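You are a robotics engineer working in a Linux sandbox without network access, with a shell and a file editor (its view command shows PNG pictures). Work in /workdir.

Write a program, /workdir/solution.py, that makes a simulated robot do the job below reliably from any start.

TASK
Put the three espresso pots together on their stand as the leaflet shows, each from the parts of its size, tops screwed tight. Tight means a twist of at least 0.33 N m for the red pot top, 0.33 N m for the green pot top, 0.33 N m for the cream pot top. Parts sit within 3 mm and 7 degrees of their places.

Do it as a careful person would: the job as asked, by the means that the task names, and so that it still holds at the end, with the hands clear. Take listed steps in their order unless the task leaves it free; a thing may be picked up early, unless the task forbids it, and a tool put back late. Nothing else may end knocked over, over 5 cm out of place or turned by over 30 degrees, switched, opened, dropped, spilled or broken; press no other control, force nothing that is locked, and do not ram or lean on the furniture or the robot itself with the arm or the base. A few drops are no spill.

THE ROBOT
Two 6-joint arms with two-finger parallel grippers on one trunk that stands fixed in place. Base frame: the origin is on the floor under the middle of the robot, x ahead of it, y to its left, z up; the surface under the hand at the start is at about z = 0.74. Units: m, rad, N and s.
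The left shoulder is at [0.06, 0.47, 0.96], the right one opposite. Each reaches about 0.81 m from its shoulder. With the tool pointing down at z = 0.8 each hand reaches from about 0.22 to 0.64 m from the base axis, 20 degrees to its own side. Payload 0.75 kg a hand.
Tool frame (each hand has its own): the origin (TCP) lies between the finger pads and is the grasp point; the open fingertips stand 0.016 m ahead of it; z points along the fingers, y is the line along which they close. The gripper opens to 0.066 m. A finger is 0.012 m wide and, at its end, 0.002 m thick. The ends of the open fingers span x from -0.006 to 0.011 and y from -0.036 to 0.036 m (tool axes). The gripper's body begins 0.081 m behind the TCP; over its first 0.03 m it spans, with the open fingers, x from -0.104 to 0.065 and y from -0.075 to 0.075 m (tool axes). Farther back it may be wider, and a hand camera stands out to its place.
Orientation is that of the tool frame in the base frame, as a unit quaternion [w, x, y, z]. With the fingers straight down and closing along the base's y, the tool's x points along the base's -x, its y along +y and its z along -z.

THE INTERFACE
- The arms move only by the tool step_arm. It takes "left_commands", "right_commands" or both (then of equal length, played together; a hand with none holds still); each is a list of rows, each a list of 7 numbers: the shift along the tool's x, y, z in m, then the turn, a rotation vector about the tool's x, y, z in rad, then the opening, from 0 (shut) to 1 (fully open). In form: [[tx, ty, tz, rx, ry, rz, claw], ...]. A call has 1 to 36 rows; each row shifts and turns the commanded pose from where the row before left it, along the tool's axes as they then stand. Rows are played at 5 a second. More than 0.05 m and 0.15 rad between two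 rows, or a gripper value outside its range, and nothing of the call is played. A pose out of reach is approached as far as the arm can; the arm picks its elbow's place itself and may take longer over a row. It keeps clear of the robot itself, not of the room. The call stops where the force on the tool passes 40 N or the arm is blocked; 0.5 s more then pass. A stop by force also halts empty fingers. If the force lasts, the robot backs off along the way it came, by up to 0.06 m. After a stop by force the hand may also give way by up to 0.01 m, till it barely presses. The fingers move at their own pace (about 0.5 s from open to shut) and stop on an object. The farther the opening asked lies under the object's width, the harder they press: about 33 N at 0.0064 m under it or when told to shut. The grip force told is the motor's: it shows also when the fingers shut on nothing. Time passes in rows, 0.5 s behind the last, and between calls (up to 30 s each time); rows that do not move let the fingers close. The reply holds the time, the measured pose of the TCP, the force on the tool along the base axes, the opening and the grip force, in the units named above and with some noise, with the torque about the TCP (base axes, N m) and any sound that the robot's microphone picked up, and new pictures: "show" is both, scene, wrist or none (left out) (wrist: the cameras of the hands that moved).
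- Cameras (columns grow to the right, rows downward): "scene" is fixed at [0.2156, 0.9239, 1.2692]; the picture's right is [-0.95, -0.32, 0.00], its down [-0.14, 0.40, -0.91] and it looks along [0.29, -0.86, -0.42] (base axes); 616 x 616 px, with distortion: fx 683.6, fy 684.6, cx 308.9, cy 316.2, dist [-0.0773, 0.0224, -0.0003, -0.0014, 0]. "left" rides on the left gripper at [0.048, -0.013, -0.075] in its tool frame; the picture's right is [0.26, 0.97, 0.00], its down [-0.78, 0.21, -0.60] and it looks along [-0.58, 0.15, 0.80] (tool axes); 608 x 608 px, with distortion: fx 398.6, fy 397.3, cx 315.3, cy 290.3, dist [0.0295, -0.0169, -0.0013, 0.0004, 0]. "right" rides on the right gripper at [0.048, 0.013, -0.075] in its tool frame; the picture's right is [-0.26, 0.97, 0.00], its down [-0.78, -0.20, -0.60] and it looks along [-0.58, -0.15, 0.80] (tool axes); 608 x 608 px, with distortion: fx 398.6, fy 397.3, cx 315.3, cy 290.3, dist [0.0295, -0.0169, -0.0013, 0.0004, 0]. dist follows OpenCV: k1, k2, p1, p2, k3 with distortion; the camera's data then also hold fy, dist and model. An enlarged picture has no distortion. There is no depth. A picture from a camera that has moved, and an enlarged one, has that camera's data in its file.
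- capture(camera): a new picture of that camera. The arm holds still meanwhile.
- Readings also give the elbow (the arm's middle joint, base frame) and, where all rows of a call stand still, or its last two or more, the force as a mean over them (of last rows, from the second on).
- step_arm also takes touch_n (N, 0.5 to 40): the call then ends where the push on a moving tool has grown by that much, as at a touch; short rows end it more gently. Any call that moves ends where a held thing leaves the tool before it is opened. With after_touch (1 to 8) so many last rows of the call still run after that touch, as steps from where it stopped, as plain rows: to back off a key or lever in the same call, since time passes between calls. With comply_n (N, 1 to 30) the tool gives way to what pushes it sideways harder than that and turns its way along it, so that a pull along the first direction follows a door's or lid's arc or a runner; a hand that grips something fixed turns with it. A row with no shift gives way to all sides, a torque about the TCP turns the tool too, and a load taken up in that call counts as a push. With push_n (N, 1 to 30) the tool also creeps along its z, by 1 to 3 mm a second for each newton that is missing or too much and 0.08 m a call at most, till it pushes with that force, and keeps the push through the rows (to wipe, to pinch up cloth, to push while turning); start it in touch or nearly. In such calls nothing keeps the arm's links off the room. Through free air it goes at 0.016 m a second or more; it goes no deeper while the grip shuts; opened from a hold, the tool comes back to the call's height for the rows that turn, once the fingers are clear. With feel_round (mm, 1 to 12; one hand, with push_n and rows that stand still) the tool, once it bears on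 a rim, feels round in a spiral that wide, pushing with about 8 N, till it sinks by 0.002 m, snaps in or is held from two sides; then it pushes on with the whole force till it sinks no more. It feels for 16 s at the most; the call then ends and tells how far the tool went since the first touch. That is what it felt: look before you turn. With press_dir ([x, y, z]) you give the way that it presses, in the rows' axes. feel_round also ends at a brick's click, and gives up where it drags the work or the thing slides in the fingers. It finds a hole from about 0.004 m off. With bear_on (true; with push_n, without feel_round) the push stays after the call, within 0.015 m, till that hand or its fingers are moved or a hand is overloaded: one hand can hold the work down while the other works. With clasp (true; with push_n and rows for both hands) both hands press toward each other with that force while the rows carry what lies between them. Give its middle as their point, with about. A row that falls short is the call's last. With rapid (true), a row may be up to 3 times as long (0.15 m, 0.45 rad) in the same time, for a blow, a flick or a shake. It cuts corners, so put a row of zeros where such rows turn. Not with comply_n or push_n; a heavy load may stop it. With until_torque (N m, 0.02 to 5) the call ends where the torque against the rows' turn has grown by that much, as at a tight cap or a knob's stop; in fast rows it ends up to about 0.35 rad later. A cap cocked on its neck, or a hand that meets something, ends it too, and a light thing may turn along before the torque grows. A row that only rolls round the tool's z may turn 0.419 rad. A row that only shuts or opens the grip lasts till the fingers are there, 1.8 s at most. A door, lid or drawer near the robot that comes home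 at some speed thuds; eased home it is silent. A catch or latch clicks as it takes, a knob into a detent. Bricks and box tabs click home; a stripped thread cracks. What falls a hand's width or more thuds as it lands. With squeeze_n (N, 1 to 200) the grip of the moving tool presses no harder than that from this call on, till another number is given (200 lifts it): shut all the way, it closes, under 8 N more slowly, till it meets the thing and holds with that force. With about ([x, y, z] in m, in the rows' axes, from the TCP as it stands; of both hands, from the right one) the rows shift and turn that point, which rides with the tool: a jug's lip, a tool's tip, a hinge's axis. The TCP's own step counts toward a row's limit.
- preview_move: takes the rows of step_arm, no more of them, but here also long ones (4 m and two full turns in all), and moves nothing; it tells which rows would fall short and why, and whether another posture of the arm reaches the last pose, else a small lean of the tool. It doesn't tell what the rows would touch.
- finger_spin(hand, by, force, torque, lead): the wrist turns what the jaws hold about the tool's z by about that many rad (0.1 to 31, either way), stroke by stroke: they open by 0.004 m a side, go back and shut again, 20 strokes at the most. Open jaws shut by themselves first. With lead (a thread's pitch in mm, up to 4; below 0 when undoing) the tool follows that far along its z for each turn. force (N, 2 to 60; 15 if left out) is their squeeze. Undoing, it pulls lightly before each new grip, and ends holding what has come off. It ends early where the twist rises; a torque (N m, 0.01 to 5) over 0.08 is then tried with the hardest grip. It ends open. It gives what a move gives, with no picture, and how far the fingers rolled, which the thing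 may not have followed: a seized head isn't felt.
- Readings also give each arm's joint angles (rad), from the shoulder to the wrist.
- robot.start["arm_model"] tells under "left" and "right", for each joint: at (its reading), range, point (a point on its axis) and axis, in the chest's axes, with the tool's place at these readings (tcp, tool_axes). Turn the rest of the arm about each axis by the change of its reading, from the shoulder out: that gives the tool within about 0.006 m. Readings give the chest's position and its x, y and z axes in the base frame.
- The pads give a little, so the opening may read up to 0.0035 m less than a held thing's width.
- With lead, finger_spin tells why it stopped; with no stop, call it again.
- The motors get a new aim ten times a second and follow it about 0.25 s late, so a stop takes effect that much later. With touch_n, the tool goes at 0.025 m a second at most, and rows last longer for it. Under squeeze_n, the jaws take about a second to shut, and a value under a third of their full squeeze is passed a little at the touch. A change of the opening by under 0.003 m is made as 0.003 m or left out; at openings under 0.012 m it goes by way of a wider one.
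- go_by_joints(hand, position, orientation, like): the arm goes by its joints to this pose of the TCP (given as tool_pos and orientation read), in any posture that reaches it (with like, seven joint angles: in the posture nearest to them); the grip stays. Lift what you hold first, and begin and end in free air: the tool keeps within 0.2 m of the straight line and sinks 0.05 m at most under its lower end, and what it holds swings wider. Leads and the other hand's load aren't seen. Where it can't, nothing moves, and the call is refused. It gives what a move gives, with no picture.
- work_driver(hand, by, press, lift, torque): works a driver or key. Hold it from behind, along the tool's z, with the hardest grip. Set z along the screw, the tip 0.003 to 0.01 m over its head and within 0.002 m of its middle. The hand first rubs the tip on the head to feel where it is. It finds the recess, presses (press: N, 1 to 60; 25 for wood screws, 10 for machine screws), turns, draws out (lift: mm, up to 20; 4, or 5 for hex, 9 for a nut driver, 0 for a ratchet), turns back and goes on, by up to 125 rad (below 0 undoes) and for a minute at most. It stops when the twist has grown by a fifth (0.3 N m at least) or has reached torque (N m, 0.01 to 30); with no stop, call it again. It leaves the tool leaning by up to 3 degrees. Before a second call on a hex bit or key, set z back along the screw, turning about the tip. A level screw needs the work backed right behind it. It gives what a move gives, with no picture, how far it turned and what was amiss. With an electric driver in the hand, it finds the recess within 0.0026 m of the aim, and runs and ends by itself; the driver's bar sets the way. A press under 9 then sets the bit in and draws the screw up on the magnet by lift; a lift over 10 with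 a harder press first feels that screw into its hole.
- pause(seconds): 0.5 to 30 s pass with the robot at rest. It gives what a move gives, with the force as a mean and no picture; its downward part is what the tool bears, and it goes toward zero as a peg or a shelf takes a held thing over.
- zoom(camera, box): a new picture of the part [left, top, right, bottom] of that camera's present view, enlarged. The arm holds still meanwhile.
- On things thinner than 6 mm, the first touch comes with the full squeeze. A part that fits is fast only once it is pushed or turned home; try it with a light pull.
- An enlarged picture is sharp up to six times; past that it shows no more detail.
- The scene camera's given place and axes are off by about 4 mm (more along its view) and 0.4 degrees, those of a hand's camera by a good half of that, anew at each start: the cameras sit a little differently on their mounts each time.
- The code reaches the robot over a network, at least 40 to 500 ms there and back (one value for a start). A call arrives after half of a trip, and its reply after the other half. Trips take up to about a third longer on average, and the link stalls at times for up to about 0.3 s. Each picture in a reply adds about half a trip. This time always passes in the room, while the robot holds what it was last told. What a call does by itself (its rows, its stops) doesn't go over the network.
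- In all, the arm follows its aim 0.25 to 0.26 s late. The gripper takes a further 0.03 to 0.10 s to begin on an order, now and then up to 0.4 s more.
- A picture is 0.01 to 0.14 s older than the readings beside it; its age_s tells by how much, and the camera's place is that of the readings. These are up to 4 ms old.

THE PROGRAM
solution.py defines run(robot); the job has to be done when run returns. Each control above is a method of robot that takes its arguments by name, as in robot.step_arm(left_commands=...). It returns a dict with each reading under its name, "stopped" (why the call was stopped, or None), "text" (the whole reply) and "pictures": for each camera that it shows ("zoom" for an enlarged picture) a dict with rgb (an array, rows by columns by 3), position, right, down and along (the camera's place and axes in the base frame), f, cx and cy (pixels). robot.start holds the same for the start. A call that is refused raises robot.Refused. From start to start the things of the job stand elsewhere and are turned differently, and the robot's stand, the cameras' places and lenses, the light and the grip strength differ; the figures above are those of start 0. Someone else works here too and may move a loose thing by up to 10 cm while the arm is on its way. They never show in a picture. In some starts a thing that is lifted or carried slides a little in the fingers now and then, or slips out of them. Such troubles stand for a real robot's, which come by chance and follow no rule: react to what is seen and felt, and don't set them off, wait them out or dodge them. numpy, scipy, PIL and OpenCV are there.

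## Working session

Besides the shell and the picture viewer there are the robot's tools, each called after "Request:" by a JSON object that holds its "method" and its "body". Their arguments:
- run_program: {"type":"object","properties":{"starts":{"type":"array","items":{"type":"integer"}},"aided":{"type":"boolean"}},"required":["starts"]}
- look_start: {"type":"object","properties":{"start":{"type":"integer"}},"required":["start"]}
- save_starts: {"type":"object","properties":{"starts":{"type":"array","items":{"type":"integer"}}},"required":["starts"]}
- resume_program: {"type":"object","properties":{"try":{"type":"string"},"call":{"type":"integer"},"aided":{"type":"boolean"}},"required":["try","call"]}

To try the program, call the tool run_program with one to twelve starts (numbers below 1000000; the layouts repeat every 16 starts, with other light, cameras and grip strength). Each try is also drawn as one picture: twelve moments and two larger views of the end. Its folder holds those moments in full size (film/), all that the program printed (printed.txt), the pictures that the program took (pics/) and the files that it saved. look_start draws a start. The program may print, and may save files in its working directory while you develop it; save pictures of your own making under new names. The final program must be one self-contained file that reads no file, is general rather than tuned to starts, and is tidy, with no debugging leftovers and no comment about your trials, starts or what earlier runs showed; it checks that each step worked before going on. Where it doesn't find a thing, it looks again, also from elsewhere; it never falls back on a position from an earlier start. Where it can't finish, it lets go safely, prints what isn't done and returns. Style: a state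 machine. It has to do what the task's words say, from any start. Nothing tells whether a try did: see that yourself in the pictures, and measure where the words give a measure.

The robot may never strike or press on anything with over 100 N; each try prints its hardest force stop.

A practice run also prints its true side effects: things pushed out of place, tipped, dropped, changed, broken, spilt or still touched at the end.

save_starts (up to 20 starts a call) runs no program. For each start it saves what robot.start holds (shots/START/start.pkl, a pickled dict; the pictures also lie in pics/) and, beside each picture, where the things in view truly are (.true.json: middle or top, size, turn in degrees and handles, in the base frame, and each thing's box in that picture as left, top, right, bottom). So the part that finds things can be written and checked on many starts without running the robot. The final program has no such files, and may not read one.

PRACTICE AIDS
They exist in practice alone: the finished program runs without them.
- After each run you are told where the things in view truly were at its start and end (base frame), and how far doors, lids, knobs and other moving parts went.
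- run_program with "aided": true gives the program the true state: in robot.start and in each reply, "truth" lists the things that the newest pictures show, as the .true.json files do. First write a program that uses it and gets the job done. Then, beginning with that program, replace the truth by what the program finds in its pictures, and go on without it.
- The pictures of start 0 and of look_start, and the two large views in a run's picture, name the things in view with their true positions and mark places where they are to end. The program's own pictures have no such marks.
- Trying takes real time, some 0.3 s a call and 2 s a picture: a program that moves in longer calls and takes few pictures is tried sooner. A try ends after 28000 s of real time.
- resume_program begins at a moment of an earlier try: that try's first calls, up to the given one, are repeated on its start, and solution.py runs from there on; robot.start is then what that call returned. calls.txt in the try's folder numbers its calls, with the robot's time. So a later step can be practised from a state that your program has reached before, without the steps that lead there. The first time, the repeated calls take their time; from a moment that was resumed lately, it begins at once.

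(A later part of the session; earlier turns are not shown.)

```bash
cd /workdir; cat src/42_parts.py src/45_search.py
```

```text
# ---------------------------------------------------------------- the parts

SIZES = ("small", "medium", "large")
SPINS = np.arange(20) * np.pi / 10

# Colours, as the ranges of log(red / green) and log(blue / green).
METAL = (-0.04, 0.08), (-0.12, 0.04)
RED = (0.6, 5.0), (-0.8, 0.5)
GREEN = (-1.5, -0.25), (-0.6, -0.15)
CREAM = (0.0, 0.26), (-0.45, -0.06)
BROWN = (0.22, 0.45), (-0.7, -0.38)


class Part:
    """A thing on the table. Lengths in the class attributes are in mm.

    LIFTS: the heights over the table at which it may stand. TOPPLED: the tilts, in degrees, at which it may lie.
    LEAST: the support from which a fit counts as a find. PATCH: where its colour is taken, as shares
    of its first rim. SQUEEZE: the grip in N. ENTRY: the height over its place at which it is still free.
    """

    LIFTS, TOPPLED, LEAST, PATCH, COLOURS = (0, 4, 8, 12), (), 0.4, (0.4, 0.7), (METAL,) * 3
    PLAY = 0.002, 0.0005, 0.002, 0.01, 0.15, 0.05
    STOP, level, bite, tight = -1, 0.0, 0.0, True
    RESTS_ON, SQUEEZE, ENTRY, PITCHES, AWKWARD, SPINS = None, 10, 8, np.arange(-16, 22) / 20, 1.0, SPINS

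    def __init__(self, size):
        self.size, self.name = size, f"{SIZES[size]} {type(self).__name__.lower()}"
        self.pose, self.placed, self.setbacks = None, False, 0
        self.shape = self.held_shape = self.form(4 * size, 8 * size)
        self.middle = np.array([0, 0, self.shape.height * 0.7])

    def likeness(self, colours, pose):
        """How well some pixels agree with this part's colour, from 0 to 1. Metal on its side mirrors the table."""
        if self.COLOURS[self.size] == METAL and lying(pose):
            return 1.0
        red, green, blue = np.median(colours, 0) + 1
        hue, (low, high) = np.log([red / green, blue / green]), np.transpose(self.COLOURS[self.size])
        return np.exp(-0.5 * (length(hue - np.clip(hue, low, high)) / 0.08) ** 2)

    def oriented(self, pose, views):
        """The pose turned to agree with the views; most parts look the same all round."""
        return pose

    def patch(self):
        radius, height = self.shape.rims[0][:2]
        return np.vstack([ring_edge(radius * share * MM, height * MM, count=16)[:, :3] for share in self.PATCH])

    def points(self):
        return np.vstack([ring_edge(radius, height, count=8)[:, :3] for height, _, radius in self.shape.slices])

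    def levelled(self, pose):
        """The pose made upright about its first rim, if it nearly is."""
        rim = shift(z=self.shape.rims[0][1] * MM)
        return shift(*(pose @ rim)[:3, 3]) @ turn(Z, yaw_of(pose)) @ inverse(rim) if tilt_of(pose) < 4 * DEG else pose

    def over(self):
        """The height over a grasp at which the fingertips are clear of it."""
        return self.shape.radius + 10 * MM if lying(self.pose) else self.depth + self.bite + 7 * MM

    def hover(self):
        """The height over its place at which it is clear of what takes it."""
        return max(self.ENTRY * MM, -self.level) + 6 * MM

    def lowest(self, pose):
        """The height of its lowest point at a pose."""
        return pose[2, 3] + (self.shape.slices[:, 0] * pose[2, 2] - self.shape.slices[:, 2] * np.sin(tilt_of(pose))).min()

    def distance(self, points):
        """How far points are from the cylinder round it."""
        local = apply(inverse(self.pose), points)
        return np.maximum(np.hypot(local[..., X], local[..., Y]) - self.shape.radius,
                          np.abs(local[..., Z] - self.shape.height / 2) - self.shape.height / 2)

    def restings(self):
        """Its poses when it has toppled onto the origin."""
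        poses = [turn(Y, tilt * DEG) @ turn(Z, np.pi / 10) for tilt in self.TOPPLED]
        return [shift(*-apply(pose, self.middle)[:2], -self.lowest(pose)) @ pose for pose in poses]

    def clashes(self, pose, other):
        """Whether it would be in the other part's place at this pose."""
        apart = length((apply(pose, self.middle) - apply(other.pose, other.middle))[:2])
        return apart < 0.7 * (self.shape.radius + other.shape.radius) and {type(self), type(other)} != {Cup, Basket}

    def grasps(self, pitch):
        """Sets of like tool poses in the part's frame. The pads touch it at a depth under its top, a bite behind their tips."""
        pad = Fingers.TIP + [2 * MM * np.sin(2 * pitch), 0, -self.bite]
        return [turn(Z, SPINS) @ shift(z=self.shape.height - self.depth) @ tool_down(0, pitch) @ shift(*-pad)]


class Boiler(Part):
    TOPPLED, SQUEEZE, ENTRY = (101,), 20, 9

    def form(self, wider, taller):
        neck, base, top = 22.65 + wider, 32 + wider, 50 + taller
        self.width, self.depth, self.bite = 2 * neck * MM, 2.5 * MM, 5.5 * MM
        return Lathe([(0, 0, base), (2.5, 0, base), (top - 14.1, neck - 4.4, neck + 1.5), (top - 14, neck - 4.4, neck + 2.4),
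                      (top - 10.6, neck - 4.4, neck + 2.4), (top - 10.5, neck - 4.4, neck), (top, neck - 4.4, neck)],
                     [(neck - 4.4, top, 1, 0), (neck, top, 0, 0), (neck + 2.4, top - 10.6, 0, 0), (base, 2.5, 0, 0)],
                     faceted=(-1, top - 14.05), ribs=[(base + 0.05, 2.5, neck + 1.55, top - 14.1)])


class Basket(Part):
    LIFTS, TOPPLED, LEAST, SQUEEZE = (0, 8, 11), (66,), 0.4, 8
    STOP, RESTS_ON, PITCHES, AWKWARD = 8, Boiler, np.r_[np.arange(-18, 19) / 10, 0.85, 0.95], 0.7

    def form(self, wider, taller):
        flange, cup, top = 22 + wider, 17 + wider, 46 + taller
        floor, neck = top - 17 - wider / 2, top - 29 - wider * 0.75
        self.width, self.depth, self.bite = 2 * flange * MM, 4 * MM, 7 * MM
        self.level, self.ENTRY = (4.5 - top) * MM, 20 + wider / 2
        return Lathe([(0, 0, 4.5), (neck, 0, 4.5), (floor, 0, cup), (floor + 0.1, cup - 1.2, cup), (top - 4.6, cup - 1.2, cup),
                      (top - 4.5, cup - 1.2, flange), (top - 3.5, cup - 1.2, flange), (top - 3.4, cup - 1.2, cup),
                      (top, cup - 1.2, cup)],
                     [(cup - 1.35, top, 1, 0), (flange - 0.15, top - 3.5, 0, 0), (cup - 0.15, floor, 0, 0)],
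                     [(4.5, 0, 4.5, neck, 0), (4.5, neck, cup, floor, 0), (cup, floor, cup, top - 5, 0)])


class Gasket(Part):
    LIFTS, LEAST, PATCH = (0, 8, 15), 0.45, (0.91,)
    ENTRY, STOP, RESTS_ON, level, PLAY = 5.5, 5.5, Basket, -3.5 * MM, (0.003, 0.001, 0.003, 0.1, 0.1, 0.1)

    def __init__(self, size):
        """In the fingers it may be brighter or darker than what is behind it."""
        super().__init__(size)
        outer, inner = (rim[0] for rim in self.shape.rims)
        self.held_shape = Lathe([(0.7, inner, outer), (3.2, inner, outer)],
                                [(radius, z, 0, 0) for z in (3.2, 0.75) for radius in (outer, inner)])

    def form(self, wider, taller):
        outer = 22.5 + wider
        self.width, self.depth = 4.5 * MM, 2.7 * MM
        return Lathe([(0, outer - 4.5, outer), (3.5, outer - 4.5, outer)], [(outer, 3.3, -1, 0), (outer - 4.5, 3.3, 1, 0)])

    def grasps(self, pitch):
        """It is taken by its wall, so that it stays round."""
        wall, height = self.shape.radius - self.width / 2, (0.8 + 3.5 * abs(np.sin(pitch))) * MM
        return [turn(Z, SPINS) @ shift(z=height) @ tool_down(0, pitch) @ shift(y=side * wall) @ shift(*-Fingers.TIP) for side in (1, -1)]


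class Disc(Part):
    LIFTS, LEAST, SQUEEZE = (0, 8, 15), 0.55, 8
    ENTRY, STOP, RESTS_ON, level = 4.3, 4.3, Basket, -3 * MM

    def form(self, wider, taller):
        outer = 22.5 + wider
        self.width, self.depth, self.bite = 2 * outer * MM, 0.5 * MM, 3.3 * MM
        return Lathe([(0, 0, outer - 7.5), (2.9, 0, outer - 7.5), (3, 0, outer), (4, 0, outer)], [(outer - 0.45, 4, 0, 0)])


class Top(Part):
    """Its frame is turned so that the handle is at the middle of the last side."""

    TOPPLED, COLOURS, SQUEEZE, ENTRY = (86,), (RED, GREEN, CREAM), 200, 13
    RESTS_ON, PITCHES, AWKWARD, HANDLE = Boiler, np.arange(-8, 9) / 10, 2.0, -np.pi / 10
    PLAY = 0.002, 0.002, 0.002, 0.05, 0.05, 0.05

    def form(self, wider, taller):
        rim, waist, collar, top = 31.05 + wider, 24.5 + wider, 26.6 + wider, 63 + taller
        self.width, self.depth, self.slope = 2.6 * MM, 14 * MM, np.arctan2(rim - waist, top - 18)
        self.level, self.span, self.tight = -3.5 * MM, (2 * rim - 26) * MM, False
        self.turned, self.twists = 0.0, []
        return Lathe([(0, 0, collar), (16, 0, collar), (17.9, 0, waist), (18, waist - 2.55, waist), (top, rim - 2.55, rim)],
                     [(rim, top, 0, 0), (rim - 2.55, top, 1, 0), (collar, 0.5, 0, 0), (waist + 0.05, 18.4, 0, 0)],
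                     faceted=(17.5, top + 1), ribs=[(waist + 0.1, 18.5, rim + 0.05, top)])

    def grasps(self, pitch):
        """It is too wide for the gripper, and is taken by a side that has neither handle nor spout."""
        wall = (self.shape.radius - self.width / 2) * np.cos(np.pi / 10) - self.depth * np.tan(self.slope)
        sides = turn(Z, self.HANDLE + np.array([1, 2, 3, 4, 6, 7, 8, 9]) * np.pi / 5)
        return [sides @ shift(wall, 0, self.shape.height - self.depth) @ turn(Y, self.slope) @ turn(Z, way * np.pi / 2)
                @ shift(x=8 * MM * np.sin(pitch)) @ tool_down(0, pitch) @ shift(*-Fingers.TIP) for way in (1, -1)]

    def oriented(self, pose, views):
        """The pose turned by whole sides, so that the handle is where the views show a dark grey stripe."""
        poses, score = pose @ turn(Z, SPINS[::2]), np.r_[0.1, np.zeros(9)]
        stripes = [(self.shape.radius + out * MM, side * MM, self.shape.height - 7 * MM)
                   for side in (-10, 0, 10) for out in (8, 12, 16, 20)]
        for view in views:
            pixels = view.project(apply(poses @ turn(Z, self.HANDLE), stripes))
            left, middle, right = np.log(view.sample(pixels) + 8).reshape(10, 3, 4, 3).swapaxes(0, 1)
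            darker = np.clip(np.minimum(left.max(-1), right.max(-1)) - middle.max(-1), -0.1, 0.6)
            score += ((darker * (np.ptp(middle, axis=-1) < 0.35) - 0.1) * view.shows(pixels)[:, 4:8]).mean(1)
        return poses[score.argmax()]

    def distance(self, points):
        handle = apply(self.pose @ turn(Z, self.HANDLE), [self.shape.radius + 12 * MM, 0, self.shape.height - 15 * MM])
        return np.minimum(super().distance(points), length(points - handle) - 20 * MM)

    def rises(self):
        """By how much the twist of each stroke lay over that of the first, free-running ones."""
        return np.array(self.twists) - (np.median(self.twists[:5]) if self.twists else 0)

    @staticmethod
    def hub(lean):
        """The point of the tool that stays in the middle of the rim while the spread fingers turn the top."""
        return np.array([2 + 12 * lean, 0, 0]) * MM

    def spread(self, way, shares):
        """The tool poses at these shares (from 1 to -1) of a stroke."""
        rim = shift(*apply(self.pose, [0, 0, self.shape.height]))
        return rim @ tool_down(way.heading + way.half * np.asarray(shares), way.lean) @ shift(*-self.hub(way.lean))


class Lid(Part):
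    LIFTS, LEAST, PATCH, COLOURS, SQUEEZE = (0, 4, 8), 0.45, (0.55, 0.8), (RED, GREEN, CREAM), 20
    RESTS_ON, level, SPINS, ENTRY = Top, -6 * MM, SPINS[::2], 9

    def form(self, wider, taller):
        rim = 31 + wider
        self.width, self.depth, self.bite = 15 * MM, 4 * MM, 7 * MM
        return Lathe([(0, 0, rim - 4.5), (5.9, 0, rim - 4.5), (6, 0, rim), (8.1, 0, rim), (17, 0, 5.5), (31.2, 0, 7.6), (33, 0, 4)],
                     [(rim, 8.1, 0, 0), (7.6, 31.2, 1, 0)], [(5.5, 18, 7.6, 31.2, 1)], faceted=(5.95, 15))


class Cup(Part):
    """A holder on the tray: no part of a pot, but in the way."""

    LIFTS, LEAST, COLOURS = (8,), 0.5, (BROWN,) * 3

    def form(self, wider, taller):
        outer, top = 19.2 + wider, 27 + taller
        return Lathe([(0, outer - 4, outer), (top, outer - 4, outer)],
                     [(outer - 4, top, 1, 0), (outer, top, 0, 0), (outer, 0.3, 0, 0)], [(outer, 0, outer, top, 0)])


STEPS = Boiler, Basket, Gasket, Disc, Top, Lid


# ---------------------------------------------------------------- searching the table

class Plan:
    """A view redrawn as seen from straight above, where every level circle is a circle again."""

    SIZE, STEP = 512, 1.25 * MM
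    WAVES = 2 * np.pi * (np.fft.fftfreq(SIZE, STEP)[None] + 1j * np.fft.fftfreq(SIZE, STEP)[:, None])
    WAVE_NUMBERS = np.linspace(0, np.abs(WAVES).max(), 2000)
    WAVE_INDEX = np.searchsorted(WAVE_NUMBERS, np.abs(WAVES[:, :SIZE // 2 + 1]) * 0.9999)

    def __init__(self, view, middle=None):
        self.view, self.eye = view, view.eye
        if middle is None:
            middle = view.eye + view.pose[:3, 2] * 0.85 * (TABLE - view.eye[2]) / view.pose[2, 2]
        self.corner = np.array(middle[:2]) - self.STEP * self.SIZE / 2
        x, y = np.meshgrid(*(self.corner[:, None] + self.STEP * np.arange(self.SIZE)))
        pixels = view.project(np.stack([x, y, 0 * x + TABLE], -1))
        picture = view.sample(pixels)
        self.shown = cv2.erode(view.shows(pixels).astype(np.float32), np.ones((5, 5)))
        slope = cv2.Sobel(picture, -1, 1, 0) + 1j * cv2.Sobel(picture, -1, 0, 1)
        field = (slope ** 2).mean(2) * self.shown
        contrast = np.sqrt(np.abs(field)) + 1e-6
        faint = 4 * np.median(contrast[self.shown > 0]) + 8 if self.shown.any() else 1
        self.edges = field / contrast ** 2 * np.tanh(contrast / faint)
        blur = np.exp(-0.5 * (0.8 * MM * np.abs(self.WAVES)) ** 2 - 2j * np.angle(self.WAVES))
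        self.spectrum = fft.rfft2(-fft.ifft2(fft.fft2(self.edges) * blur).real.astype(np.float32))

    def onto(self, area, picture, height):
        """A picture in this plan's pixels, carried over to the area's grid for things at a height."""
        gain = (self.eye[2] - TABLE) / (self.eye[2] - height)
        start = (self.eye[:2] + (area.corner - self.eye[:2]) * gain - self.corner) / self.STEP
        matrix = np.c_[np.eye(2) * gain * area.STEP / self.STEP, start]
        return cv2.warpAffine(picture, matrix, area.size, flags=cv2.INTER_LINEAR | cv2.WARP_INVERSE_MAP)

    def circles(self, area, radius, height):
        """How well a level circle is seen round each point of the area, from 0 to 1."""
        radius = radius * (self.eye[2] - TABLE) / (self.eye[2] - height)
        ring = special.jv(2, self.WAVE_NUMBERS * radius).astype(np.float32)[self.WAVE_INDEX]
        return self.onto(area, fft.irfft2(self.spectrum * ring), height)

    def clutter(self, area, height):
        """How much there is round each point of the area of edges that run in all directions."""
        total, real, imaginary = (cv2.GaussianBlur(layer.astype(np.float32), (0, 0), 11 * MM / self.STEP)
                                  for layer in (np.abs(self.edges), self.edges.real, self.edges.imag))
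        return self.onto(area, total - np.hypot(real, imaginary), height)


class Area:
    """A grid on a part of the table."""

    STEP = 1.5 * MM

    def __init__(self, low, high):
        self.corner = np.array(low[:2], float)
        self.size = tuple(((high[:2] - self.corner) / self.STEP).astype(int).tolist())

    def clear(self, score, parts):
        """Wipes out the score where these parts are."""
        for part in parts:
            place = (apply(part.pose, part.middle)[:2] - self.corner) / self.STEP
            cv2.circle(score, place.astype(int).tolist(), int((part.shape.radius + 8 * MM) / self.STEP), 0, -1)
        return score

    def peaks(self, score, count, apart=15 * MM):
        """The places of the highest peaks, each with its index into the score."""
        width = 2 * int(apart / self.STEP) + 1
        rows, columns = np.nonzero((score == cv2.dilate(score, np.ones((width, width)))) & (score > 0.02))
        order = np.argsort(-score[rows, columns])[:count]
        return [(self.corner + self.STEP * np.array([c, r]), (r, c)) for r, c in zip(rows[order], columns[order])]


def find_stand(view, middle):
    """The fit of the stand, searched by its three rings round a point of the table; None if it isn't seen."""
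    plan, area = Plan(view, middle), Area(middle - 0.3, middle + 0.3)
    rings = [sum(plan.circles(area, ring.radius - inset, TABLE + Stand.DECK + Ring.TOP - MM) for inset in (0, Ring.WALL))
             for ring in Stand.RINGS]
    rings = [cv2.GaussianBlur(np.maximum(ring, 0) ** 0.5, (0, 0), 1.0) for ring in rings]
    yaws = np.arange(0, 360, 2) * DEG
    best, best_yaw = np.zeros((2,) + rings[0].shape, np.float32)
    for yaw in yaws:
        seats = Stand.SEATS[:, :2] @ turn(Z, yaw)[:2, :2].T / area.STEP
        score = sum(cv2.warpAffine(ring, np.c_[np.eye(2), -seat], area.size) for ring, seat in zip(rings, seats))
        best_yaw[score > best] = yaw
        best = np.maximum(best, score)
    fits = [Fit(Stand(), shift(*place, TABLE) @ turn(Z, best_yaw[index]), [0.01, 0.01, 0.003, 0.005, 0.005, 0.05], [view],
                np.array([6, 5, 4, 3, 3]) * MM) for place, index in area.peaks(best, 4, 5 * MM)]
    return max((fit for fit in fits if fit.support > 0.3), key=lambda fit: fit.support, default=None)


def best_views(part, pose, views, count):
    """The views that show most of the part, from the nearest."""
    points = apply(pose, part.shape.rings[:60:5, :3])
    shown = [view.shows(view.project(points)).mean() for view in views]
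    worth = [share ** 2 * view.scale(pose[:3, 3]) * unit(view.eye - pose[:3, 3])[2] for share, view in zip(shown, views)]
    return [views[k] for k in np.argsort(worth)[::-1][:count] if shown[k] > 0.25]


def spun(part, pose, view, reach, hiders=()):
    """The pose slid, and turned about the part's axis, to where the view shows the part best."""
    spins = np.arange(-2, 2) * np.pi / 20 if part.shape.faceted[1] else [0]
    return max((slid(part.shape, pose @ turn(Z, spin), [view], reach, hiders) for spin in spins), key=lambda s: s[1])[0]


def judged(part, pose, views, hiders=(), reach=7 * MM):
    """The part's pose near this one, and by how much the views bear it out more than a find needs."""
    fits, colours = [], [np.zeros((0, 3))]
    for view in best_views(part, pose, views, 3):
        fits.append(Fit(part.shape, spun(part, pose, view, reach, hiders), [0.006, 0.006, 0.004, 0.08, 0.08, 0.3], [view],
                        np.array([4, 3, 2, 1.5]) * MM, hiders))
        pixels = view.project(apply(fits[-1].pose, part.patch()))
        colours.append(view.sample(pixels)[view.shows(pixels)])
    colours = np.vstack(colours)
    if not len(colours):
        return pose, -1.0
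    hits = np.array([fit.support * (fit.count + 10) for fit in fits])
    support = hits.sum() / (sum(fit.count for fit in fits) + 10 * len(fits))
    return fits[hits.argmax()].pose, support * part.likeness(colours, pose) - part.LEAST + 0.04 * lying(pose)


def leant(part, pose, angle=12 * DEG):
    """The pose tipped each way about the part's rim, as when it stands on the edge of a board."""
    pivots = pose @ shift(z=part.shape.rims[0][1] * MM) @ turn(Z, np.arange(6) * np.pi / 3)
    return pivots @ turn(Y, angle) @ inverse(pivots) @ pose


def near(parts, pose, distance=0.12):
    return [part for part in parts if length(part.pose[:2, 3] - pose[:2, 3]) < distance]


class Search:
    """A search for parts in some views of an area."""

    def __init__(self, views, area):
        self.views, self.area, self.plans = views, area, [Plan(view) for view in views]

    def pooled(self, scores, height):
        shown = sum(plan.onto(self.area, plan.shown, height) for plan in self.plans)
        return np.sqrt(sum(np.maximum(score, 0) ** 2 for score in scores) / (1 + shown))

    def judge(self, part, poses, known):
        return sorted((judged(part, pose, self.views, near(known, pose)) for pose in poses), key=lambda find: -find[1])

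    def standing(self, part, known):
        """Finds at the places where the part's rims seem to show."""
        rims = [(radius * MM * (0.97 if part.shape.is_faceted(z * MM) else 1), z * MM) for radius, z, *_ in part.shape.rims[:2]]
        levels = TABLE + np.array(part.LIFTS) * MM
        scores = np.array([self.pooled((sum(plan.circles(self.area, radius, level + z) for radius, z in rims)
                                        for plan in self.plans), level + rims[0][1]) for level in levels])
        finds = self.judge(part, [shift(*place, levels[scores[:, row, column].argmax()]) for place, (row, column)
                                  in self.area.peaks(self.area.clear(scores.max(0), known), 16)], known)
        doubtful = [pose for pose, merit in finds[:2] if part.shape.faceted[1] and -0.15 < merit and finds[0][1] < 0.25]
        return finds + [find for pose in doubtful for find in self.judge(part, leant(part, pose), known)]

    def toppled(self, part, known):
        """Finds of the part, not upright, at the places where something is unaccounted for."""
        level, found = TABLE + 20 * MM, []
        score = self.area.clear(self.pooled((plan.clutter(self.area, level) for plan in self.plans), level), known)
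        for place, _ in self.area.peaks(score, 16, 20 * MM):
            for resting in part.restings():
                poses = shift(*place, TABLE + 2 * MM) @ turn(Z, np.arange(24) * np.pi / 12) @ resting
                for view in best_views(part, poses[0], self.views, 2):
                    found += sorted((slid(part.shape, pose, [view], 20 * MM) for pose in poses), key=lambda s: -s[1])[:2]
        return self.judge(part, [pose for pose, _ in sorted(found, key=lambda s: -s[1])[:16]], known)

    def find(self, wanted, known):
        """Gives a pose to each wanted part that is seen, the surest first. Returns the others."""
        wanted, known = list(wanted), list(known)
        for method in (self.standing, self.toppled):
            finds = [(merit, part, pose) for part in wanted for pose, merit in method(part, known)]
            for merit, part, pose in sorted(finds, key=lambda find: -find[0]):
                if merit > 0 and part in wanted and not any(part.clashes(pose, other) for other in known):
                    part.pose = part.oriented(part.levelled(pose), best_views(part, pose, self.views, 3))
                    wanted.remove(part)
                    known.append(part)
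        return wanted


def find_leaflet(views, stand):
    """The leaflet's pose behind the stand; None if it isn't seen."""
    poses = shift(0.71, stand[1, 3], TABLE) @ turn(Z, np.arange(-20, 21, 4) * DEG)
    start = max((slid(Leaflet(), pose, views, 0.13) for pose in poses), key=lambda s: s[1])[0]
    fit = Fit(Leaflet(), start, [0.02, 0.02, 0.002, 0.005, 0.005, 0.1], views, np.array([10, 7, 5, 3, 2]) * MM)
    return fit.pose if fit.support > 0.5 else None


def redness(view, points):
    """How red the view is at those of the points that it shows."""
    pixels = view.project(points)
    colours = view.sample(pixels)[view.shows(pixels)] + 1
    return np.log(colours[:, 0] / colours[:, 1])


def bare_spots(views):
    """Places on the bare table, which is greener than the boards on it; the easiest to reach first."""
    places = np.array(sorted(itertools.product(np.arange(0.31, 0.66, 0.02), np.arange(-0.5, 0.51, 0.02), [TABLE]),
                             key=lambda place: abs(place[Y]) + 0.5 * abs(place[X] - 0.4)))
    limits = {hand: 0.08 + np.percentile(np.hstack([redness(view, places) for view in views if view.hand is hand]), 15)
              for hand in {view.hand for view in views}}
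    patch = np.vstack([ring_edge(radius * MM, 0, count=radius)[:, :3] for radius in (6, 14, 22, 30, 38, 46)])
    found = []
    for place in places:
        steepest = sorted(views, key=lambda view: length(view.eye[:2] - place[:2]))[:6]
        greens = [redness(view, place + patch) < limits[view.hand] for view in steepest]
        shares = [green.mean() for green in greens if len(green) > 0.9 * len(patch)]
        found += [shift(*place)] if shares and min(shares) > 0.97 else []
    return found


# ---------------------------------------------------------------- close looks

FINE = np.array([2.5, 1.5, 1, 0.6, 0.5]) * MM


def examined(part, view, hiders=()):
    """The best fit of a loose part round where it is thought to be."""
    def best(poses):
        return max((Fit(part.shape, spun(part, pose, view, 14 * MM, hiders), [0.005, 0.005, 0.004, 0.08, 0.08, 0.3], [view],
                        FINE, hiders) for pose in poses), key=lambda fit: fit.support)

    if lying(part.pose):
        middle = shift(*apply(part.pose, part.middle))
        return best(middle @ turn(Z, np.arange(24) * np.pi / 12) @ inverse(middle) @ part.pose)
    fit = best(shift(z=rise * MM) @ part.pose for rise in (0, -5, 5, 10))
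    if fit.support < 0.7:
        fit = max(fit, best(leant(part, part.levelled(fit.pose))), key=lambda fit: fit.support)
    return fit


def held_fit(part, view, tool):
    """The best fit of a part in the fingers, where it may have slid or swung."""
    def best(poses, reaches):
        return max((Fit(part.held_shape, pose, part.PLAY, [view], reaches, axes=tool[:3, :3]) for pose in poses),
                   key=lambda fit: fit.support)

    pads = tool @ shift(*Fingers.TIP) @ shift(z=-part.bite)
    fit = max(best([part.pose], FINE[2:]), best([part.pose], np.r_[3 * MM, FINE]), key=lambda fit: fit.support)
    if fit.support < part.LEAST + 0.1:
        moves = [shift(x * MM, 0, z * MM) @ turn(Y, swing * DEG)
                 for x, z, swing in itertools.product((-4, 0, 4), (0, 4), (-24, -12, 0, 12, 24))]
        other = best(pads @ np.array(moves) @ inverse(pads) @ part.pose, FINE)
        fit = other if other.support > fit.support + 0.05 else fit
    return fit


def seat_fit(seat, view, hiders, reach=4 * MM):
    """The fit of something that stands firm and level, and is known to a few millimetres."""
    starts = seat.pose, slid(seat.shape, seat.pose, [view], reach, hiders)[0]
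    return max((Fit(seat.shape, seat.pose, [0.005, 0.005, 0.0005, 0.002, 0.002, 0.05], [view], FINE[1:], hiders, start)
                for start in starts), key=lambda fit: fit.support)


def placed_fit(part, view, hiders):
    """The fit of a part that was just put in its place: level, unless it clearly rides on an edge."""
    level = seat_fit(Body(part.shape, spun(part, part.pose, view, 3 * MM, hiders)), view, hiders)
    raised = shift(z=2 * MM) @ part.pose
    starts = [level.pose] + [spun(part, pose, view, 5 * MM, hiders) for pose in leant(part, raised, 5 * DEG)]
    free = max((Fit(part.shape, start, [0.004, 0.004, 0.002, 0.06, 0.06, 0.2], [view], FINE[1:], hiders) for start in starts),
               key=lambda fit: fit.support)
    return level if level.support > 0.88 * free.support else free
```

```bash
cd /workdir; cat src/50_hand.py src/60_plan.py
```

```text
# ---------------------------------------------------------------- an arm with its camera

class Hand(Arm):
    """An arm that looks with its camera."""

    def __init__(self, robot, side):
        super().__init__(robot, side)
        self.lens = robot.start["pictures"][side]
        self.sightings, self.parked = [], False
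        self.load, self.load_pose = None, None

    def look(self, at=None, radius=None):
        """A new view; enlarged to this radius round a point, if one is given."""
        camera = self.pose() @ self.mount
        if at is None:
            picture = self.robot.capture(camera=self.side)["pictures"][self.side]
        else:
            whole = View(self.lens, camera)
            half = int(np.clip(radius * whole.scale(at), 60, whole.size.min() // 2))
            column, row = np.clip(whole.project(at), half, whole.size - half).astype(int).tolist()
            box = [column - half, row - half, column + half, row + half]
            picture = self.robot.zoom(camera=self.side, box=box)["pictures"]["zoom"]
        return self.view_of(picture)

    def view_of(self, picture):
        view = View(picture, self.pose() @ self.mount)
        view.hand, view.joints = self, self.q.copy()
        view.cover([apply(self.pose(), hull) for hull in Fingers(self.opening).hulls()])
        return view

    def points(self):
        """Points of the fingers and of what they hold, in the tool frame."""
        held = [apply(self.load_pose, self.load.points())] if self.load else []
        return np.vstack([Fingers(self.claw * FULL_OPENING if self.claw else self.opening).points()] + held)

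    def find_mount(self, picture):
        """Corrects the camera's place on the gripper by where it sees the fingers. True if it saw them well."""
        fingers, view = Fingers(self.opening), View(picture, self.mount)
        start = slid(fingers, np.eye(4), [view], 12 * MM)[0]
        fit = Fit(fingers, np.eye(4), [4 * MM] * 3 + [0.003] * 3, [view],
                  np.array([5, 4, 3, 2, 1, 0.6]) * MM, start=start)
        if fit.support > 0.6:
            self.mount = inverse(fit.pose) @ self.mount
        return fit.support > 0.6

    def facing(self, target, distance, orientation):
        """The tool pose in this orientation that has the target between the fingertips in the picture."""
        eye = self.mount[:3, 3]
        pose = orientation.copy()
        pose[:3, 3] = target - orientation[:3, :3] @ (eye + distance * unit(Fingers.TIP + [6 * MM, 0, 0] - eye))
        return pose

    def heading_to(self, point):
        return np.arctan2(point[1] - self.shoulder[1], point[0] - self.shoulder[0])


class Calibration:
    """The errors of both arms, and the stand's place, from sightings of the stand."""

    OFFSETS = [12, 12, 12, 40, 40, 40]
    FLEX = [10] * 6
    BASE = [10, 5, 2, 3, 3, 1]
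    MOUNT = [0.5, 0.3, 0.4, 1.5, 2, 1]
    SPREAD = np.array([OFFSETS, FLEX, BASE, MOUNT]) * 1e-3
    USUAL_FLEX = np.array([0, -5, -8, -6, 4, 0]) * 1e-3

    def __init__(self, hands, stand):
        self.hands, self.stand, self.first = hands, stand, stand
        self.mounts = [hand.mount for hand in hands]
        self.values = np.zeros(3 + 24 * len(hands))

    def add(self, view, fit):
        """Notes where the stand was relative to the camera, and how sure that is."""
        axes = np.kron(np.eye(2), view.pose[:3, :3])
        doubt = np.linalg.inv(fit.information + np.eye(6)) + np.diag([0.4 * MM] * 3 + [0.0015] * 3) ** 2
        weight = np.linalg.cholesky(np.linalg.inv(axes.T @ doubt @ axes)).T
        view.hand.sightings.append((view.joints, inverse(view.pose) @ fit.pose, weight))

    def adopt(self, values):
        self.values = values
        self.stand = nudged(self.first, np.array([values[0], values[1], 0, 0, 0, values[2] * 4]) * 0.03)
        for hand, mount, own in zip(self.hands, self.mounts, values[3:].reshape(-1, 4, 6) * self.SPREAD):
            hand.offsets, hand.flex = own[0], own[1] + self.USUAL_FLEX
            hand.base = nudged(shift(*hand.shoulder), own[2]) @ shift(*-hand.shoulder)
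            hand.mount = nudged(np.eye(4), own[3]) @ mount

    def misses(self, values):
        self.adopt(values)
        found = [values]
        for hand in self.hands:
            if hand.sightings:
                joints, seen, weights = map(np.array, zip(*hand.sightings))
                expected = inverse(hand.pose(joints) @ hand.mount) @ self.stand
                twist = Rotation.from_matrix(seen[:, :3, :3] @ np.swapaxes(expected[:, :3, :3], 1, 2)).as_rotvec()
                found.append((weights @ np.c_[seen[:, :3, 3] - expected[:, :3, 3], twist][..., None]).ravel())
        return np.concatenate(found)

    def solve(self):
        values = self.values
        for width in (100, 5, 3, 3):
            misses = self.misses(values)
            slope = np.stack([self.misses(values + step) - misses for step in np.eye(len(values)) * 1e-5], 1) / 1e-5
            weights = np.where(np.arange(len(misses)) < len(values), 1, 1 / (1 + (misses / width) ** 2))
            values = values - np.linalg.solve(slope.T @ (slope * weights[:, None]), slope.T @ (weights * misses))
        self.adopt(values)


# ---------------------------------------------------------------- planning

Transfer = namedtuple("Transfer", "cost hand grasp place final")
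Strokes = namedtuple("Strokes", "cost hand heading lean half")


def box_points(*spans):
    """Points on the faces of a box given in mm."""
    axes = [np.linspace(low, high, int((high - low) / 28) + 2) for low, high in spans]
    return np.array([point for point in itertools.product(*axes) if any(map(tuple.__contains__, spans, point))]) * MM


class Room:
    """Where everything is, and how well a hand can work there."""

    WALL, TALLEST, DETOUR = 0.88, TABLE + 85 * MM, 1.8
    BODY = np.vstack([box_points((-24, 30), (-76, 76), (-104, -72)), box_points((45, 65), (-26, 26), (-92, -67)),
                      box_points((-110, -45), (-30, 30), (-142, -92)), box_points((-38, 36), (-38, 38), (-220, -125))])

    def __init__(self):
        self.stand, self.seats, self.leaflet, self.bare = None, [], None, []
        self.parts = {(kind, size): kind(size) for kind in STEPS + (Cup,) for size in range(3)}

    def known(self, *without):
        return [part for part in self.parts.values() if part.pose is not None and part not in without]

    def pot(self, size):
        """The parts of a pot that are in their places, from the bottom up."""
        return [self.parts[kind, size] for kind in STEPS if self.parts[kind, size].placed]

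    def set_stand(self, pose):
        self.stand = pose
        self.seats = [Body(ring, pose @ shift(*seat)) for ring, seat in zip(Stand.RINGS, Stand.SEATS)]

    def seat_of(self, part):
        return self.parts[part.RESTS_ON, part.size] if part.RESTS_ON else self.seats[part.size]

    def place_of(self, part):
        """Where a part belongs: upright, on the axis of what takes it."""
        seat = self.seat_of(part)
        return shift(*apply(seat.pose, [0, 0, seat.shape.height])) @ shift(z=part.level) @ turn(Z, yaw_of(seat.pose))

    def clearance(self, points, without=()):
        """The least distance from each set of points to the wall, the leaflet and the parts."""
        least = (self.WALL - points[..., X]).min(-1)
        if self.leaflet is not None:
            x, y, z = np.moveaxis(apply(inverse(self.leaflet @ Leaflet.FACE), points), -1, 0)
            least = np.minimum(least, np.max([-x, np.abs(y) - Leaflet.HALF_WIDTH, z - Leaflet.HEIGHT], 0).min(-1))
        for part in self.known(*without):
            close = (length(points - part.pose[:3, 3]) < 0.14).any(-1)
            if close.any():
                least[close] = np.minimum(least[close], part.distance(points[close]).min(-1))
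        return least

    def hand_clearance(self, poses, opening, touched=(), floor=BOARD):
        """The clearance of a hand at each pose. The fingers may be near the touched parts and the floor."""
        fingers, body = apply(poses, Fingers(opening).points()), apply(poses, self.BODY)
        least = np.min([self.clearance(fingers, touched) + 3 * MM, self.clearance(body), body[..., Z].min(-1) - BOARD], 0)
        return np.where(fingers[..., Z].min(-1) < floor, -1, least)

    def effort(self, hand, poses, opening, touched=(), floor=BOARD):
        """How awkward each pose is for a hand: stretched, near a joint's end, or near things. Infinite if impossible."""
        q = hand.joints(np.stack([poses, shift(z=30 * MM) @ poses]))
        margin, cost = hand.margin(q).min(0), np.full(len(poses), np.inf)
        able = margin > 0.04
        if able.any():
            gap = self.hand_clearance(poses[able], opening, touched, floor)
            cost[able] = (3 * np.maximum(1.3 - q[0, able, 2], 0) ** 2 + 2 * np.maximum(0.25 - margin[able], 0)
                          + 0.03 * length(q[0, able, 3::2]) + 0.02 * length((q[0, able] - hand.q)[:, 3::2])
                          + np.where(gap > 4 * MM, np.maximum(1 - gap / (16 * MM), 0), np.inf))
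        return cost

    def taking(self, hand, part, pose, grasps):
        """The effort of each grasp (in the part's frame) of a part at a pose."""
        touched = [part] + [other for other in self.pot(part.size) if length(other.pose[:2, 3] - pose[:2, 3]) < 20 * MM]
        return self.effort(hand, pose @ grasps, part.width + 14 * MM, touched, min(part.lowest(pose) - 2 * MM, BOARD + 8 * MM))

    def putting(self, hand, part, place, grasp, spins):
        """The least effort of bringing a part, held by a grasp, to a place, and the place turned accordingly."""
        places = place @ turn(Z, spins)
        cost = self.taking(hand, part, place, turn(Z, spins) @ grasp)
        return cost.min(), places[cost.argmin()]

    def transfer(self, hand, part, pose, place, final, spins):
        """The easiest way for a hand to take a part from a pose to a place."""
        best, weight = Transfer(np.inf, hand, None, None, final), 1.5 if final else 1
        for pitch in sorted(part.PITCHES, key=abs):
            awkward = part.AWKWARD * pitch ** 2 + 0.2 * max(-pitch, 0)
            for grasps in part.grasps(pitch) if awkward < best.cost else ():
                cost = awkward + self.taking(hand, part, pose, grasps)
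                if cost.min() < best.cost:
                    further, turned = self.putting(hand, part, place, grasps[cost.argmin()], spins)
                    if cost.min() + weight * further < best.cost:
                        best = Transfer(cost.min() + weight * further, hand, grasps[cost.argmin()], turned, final)
        return best

    def spots(self, part):
        """Free places, on the stand's deck or the bare table, at which a part can be set down on its way."""
        rings = np.array([ring.radius for ring in Stand.RINGS])
        found = [self.stand @ shift(*spot) for spot in Stand.SPOTS
                 if not lying(part.pose) and (length(Stand.SEATS - spot) - rings).min() > part.shape.radius + 2 * MM]
        found = [pose for pose in found if not near(self.known(part), pose, 60 * MM)]
        for pose in self.bare:
            if len(found) < 8 and all(length(pose[:2, 3] - other[:2, 3]) > 0.07 for other in found):
                found += [] if near(self.known(part), pose, 0.11) else [pose]
        return found

    def route(self, hands, part):
        """The next transfer of a part: to its place or, where that is much easier, to a spot for a new grip."""
        place = self.place_of(part)
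        best = min((self.transfer(hand, part, part.pose, place, True, part.SPINS) for hand in hands), key=lambda way: way.cost)
        stops = [(spot, part.SPINS) for spot in self.spots(part)]
        if lying(part.pose):
            stops += [(spot @ turn(Z, spin) @ part.restings()[0], [0]) for spot, _ in stops[:4] for spin in SPINS[::2]]
        for stop, spins in stops if best.cost > self.DETOUR + 0.5 else ():
            way = min((self.transfer(hand, part, part.pose, stop, False, spins) for hand in hands), key=lambda way: way.cost)
            for hand in hands if way.cost + self.DETOUR < best.cost else ():
                cost = way.cost + self.DETOUR + self.transfer(hand, part, way.place, place, True, part.SPINS).cost
                best = way._replace(cost=cost) if cost < best.cost else best
        return best

    def strokes(self, hands, top):
        """The easiest way to turn a top with the fingers spread inside its rim."""
        ways = []
        for hand, lean, aside in itertools.product(hands, np.arange(0, 0.9, 0.05), (0, -0.2, 0.2)):
            way = Strokes(0, hand, hand.heading_to(top.pose[:3, 3]) + aside, lean, np.clip(0.2 / (lean + 0.01), 0.42, 0.9))
            cost = self.effort(hand, top.spread(way, np.linspace(-1, 1, 5)), top.span, self.pot(top.size))
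            ways.append(way._replace(cost=cost.max() + 0.6 * lean ** 2 + abs(aside)))
        return min(ways, key=lambda way: way.cost)

    def pinch(self, hand, boiler, way):
        """The easiest tool pose for a pinch of a boiler's neck that closes along a way."""
        found = []
        for pitch in np.arange(-4, 10) / 10:
            poses = shift(z=5.5 * MM) @ boiler.pose @ boiler.grasps(pitch)[0]
            cost = self.effort(hand, poses, FULL_OPENING, self.pot(boiler.size))
            cost += pitch ** 2 + 4 * (1 - np.abs(poses[:, :2, Y] @ way))
            found.append((cost.min(), poses[cost.argmin()]))
        return min(found, key=lambda one: one[0])[1]

    def vantage(self, hand, pose, thing, hiders=()):
        """A tool pose a little above this one, from which the camera sees much of a thing."""
        offsets = np.array(list(itertools.product((-50, -25, 0, 25, 50), (-50, -25, 0, 25, 50), (20, 45, 70)))) * MM
        poses = np.array([shift(*offset) for offset in offsets]) @ pose
        points = np.vstack([hand.points(), self.BODY])
        gaps = np.minimum(*(self.clearance(apply(ends, points), [hand.load]) for ends in (poses, (poses + pose) / 2)))
        able = (hand.margin(hand.joints(poses)) > 0.02) & (gaps > min(gaps.max(), 8 * MM) - MM)
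        view, best, most = hand.view_of(hand.lens), shift(z=20 * MM) @ pose, 0
        for tool, offset in zip(poses[able], offsets[able]):
            view.pose = tool @ hand.mount
            load = [Body(hand.load.shape, tool @ hand.load_pose)] if hand.load else []
            slant = length(unit(view.eye - apply(thing.pose, [0, 0, thing.shape.height]))[:2])
            worth = len(Outline(thing.shape, thing.pose, view, load + list(hiders)).local)
            worth *= (1 - 3 * length(offset)) * min(1, 0.5 + slant)
            best, most = (tool, worth) if worth > most else (best, most)
        return best

    def path(self, hand, pose):
        """The lowest joint path to a pose that keeps clear of what is known, and above what may be unknown."""
        shares = np.linspace(0, 1, 41)[:, None]
        line = hand.q + (hand.joints(pose) - hand.q) * np.clip(1.4 * shares - 0.2, 0, 1)
        hump = np.clip(4 * np.minimum(shares, 1 - shares), 0, 1)
        points, best, least = np.vstack([hand.points(), self.BODY]), None, np.inf
        for lift, fold in sorted(itertools.product((0, 0.05, 0.1, 0.15, 0.2, 0.3, 0.4, 0.55, 0.7), (0, 0.25, 0.5)), key=sum):
            path = np.clip(line + hump * [0, -lift - fold / 2, fold, 0, -fold / 2, 0], *JOINT_RANGE)
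            poses = hand.pose(path)
            swept, tools = apply(poses, points), poses[:, :3, 3]
            gaps = np.stack([self.clearance(swept, [hand.load]), swept[..., Z].min(-1) - self.TALLEST])
            wanted = np.minimum(*(gaps[:, [end]] - 2 * MM + 0.3 * length(tools - tools[end]) for end in (0, -1)))
            lack = (np.minimum(wanted, (15 if hand.load else 35) * MM) - gaps).max()
            best, least = (path, lack) if lack < least else (best, least)
            if least <= 0:
                break
        return np.vstack([hand.q, best])
```

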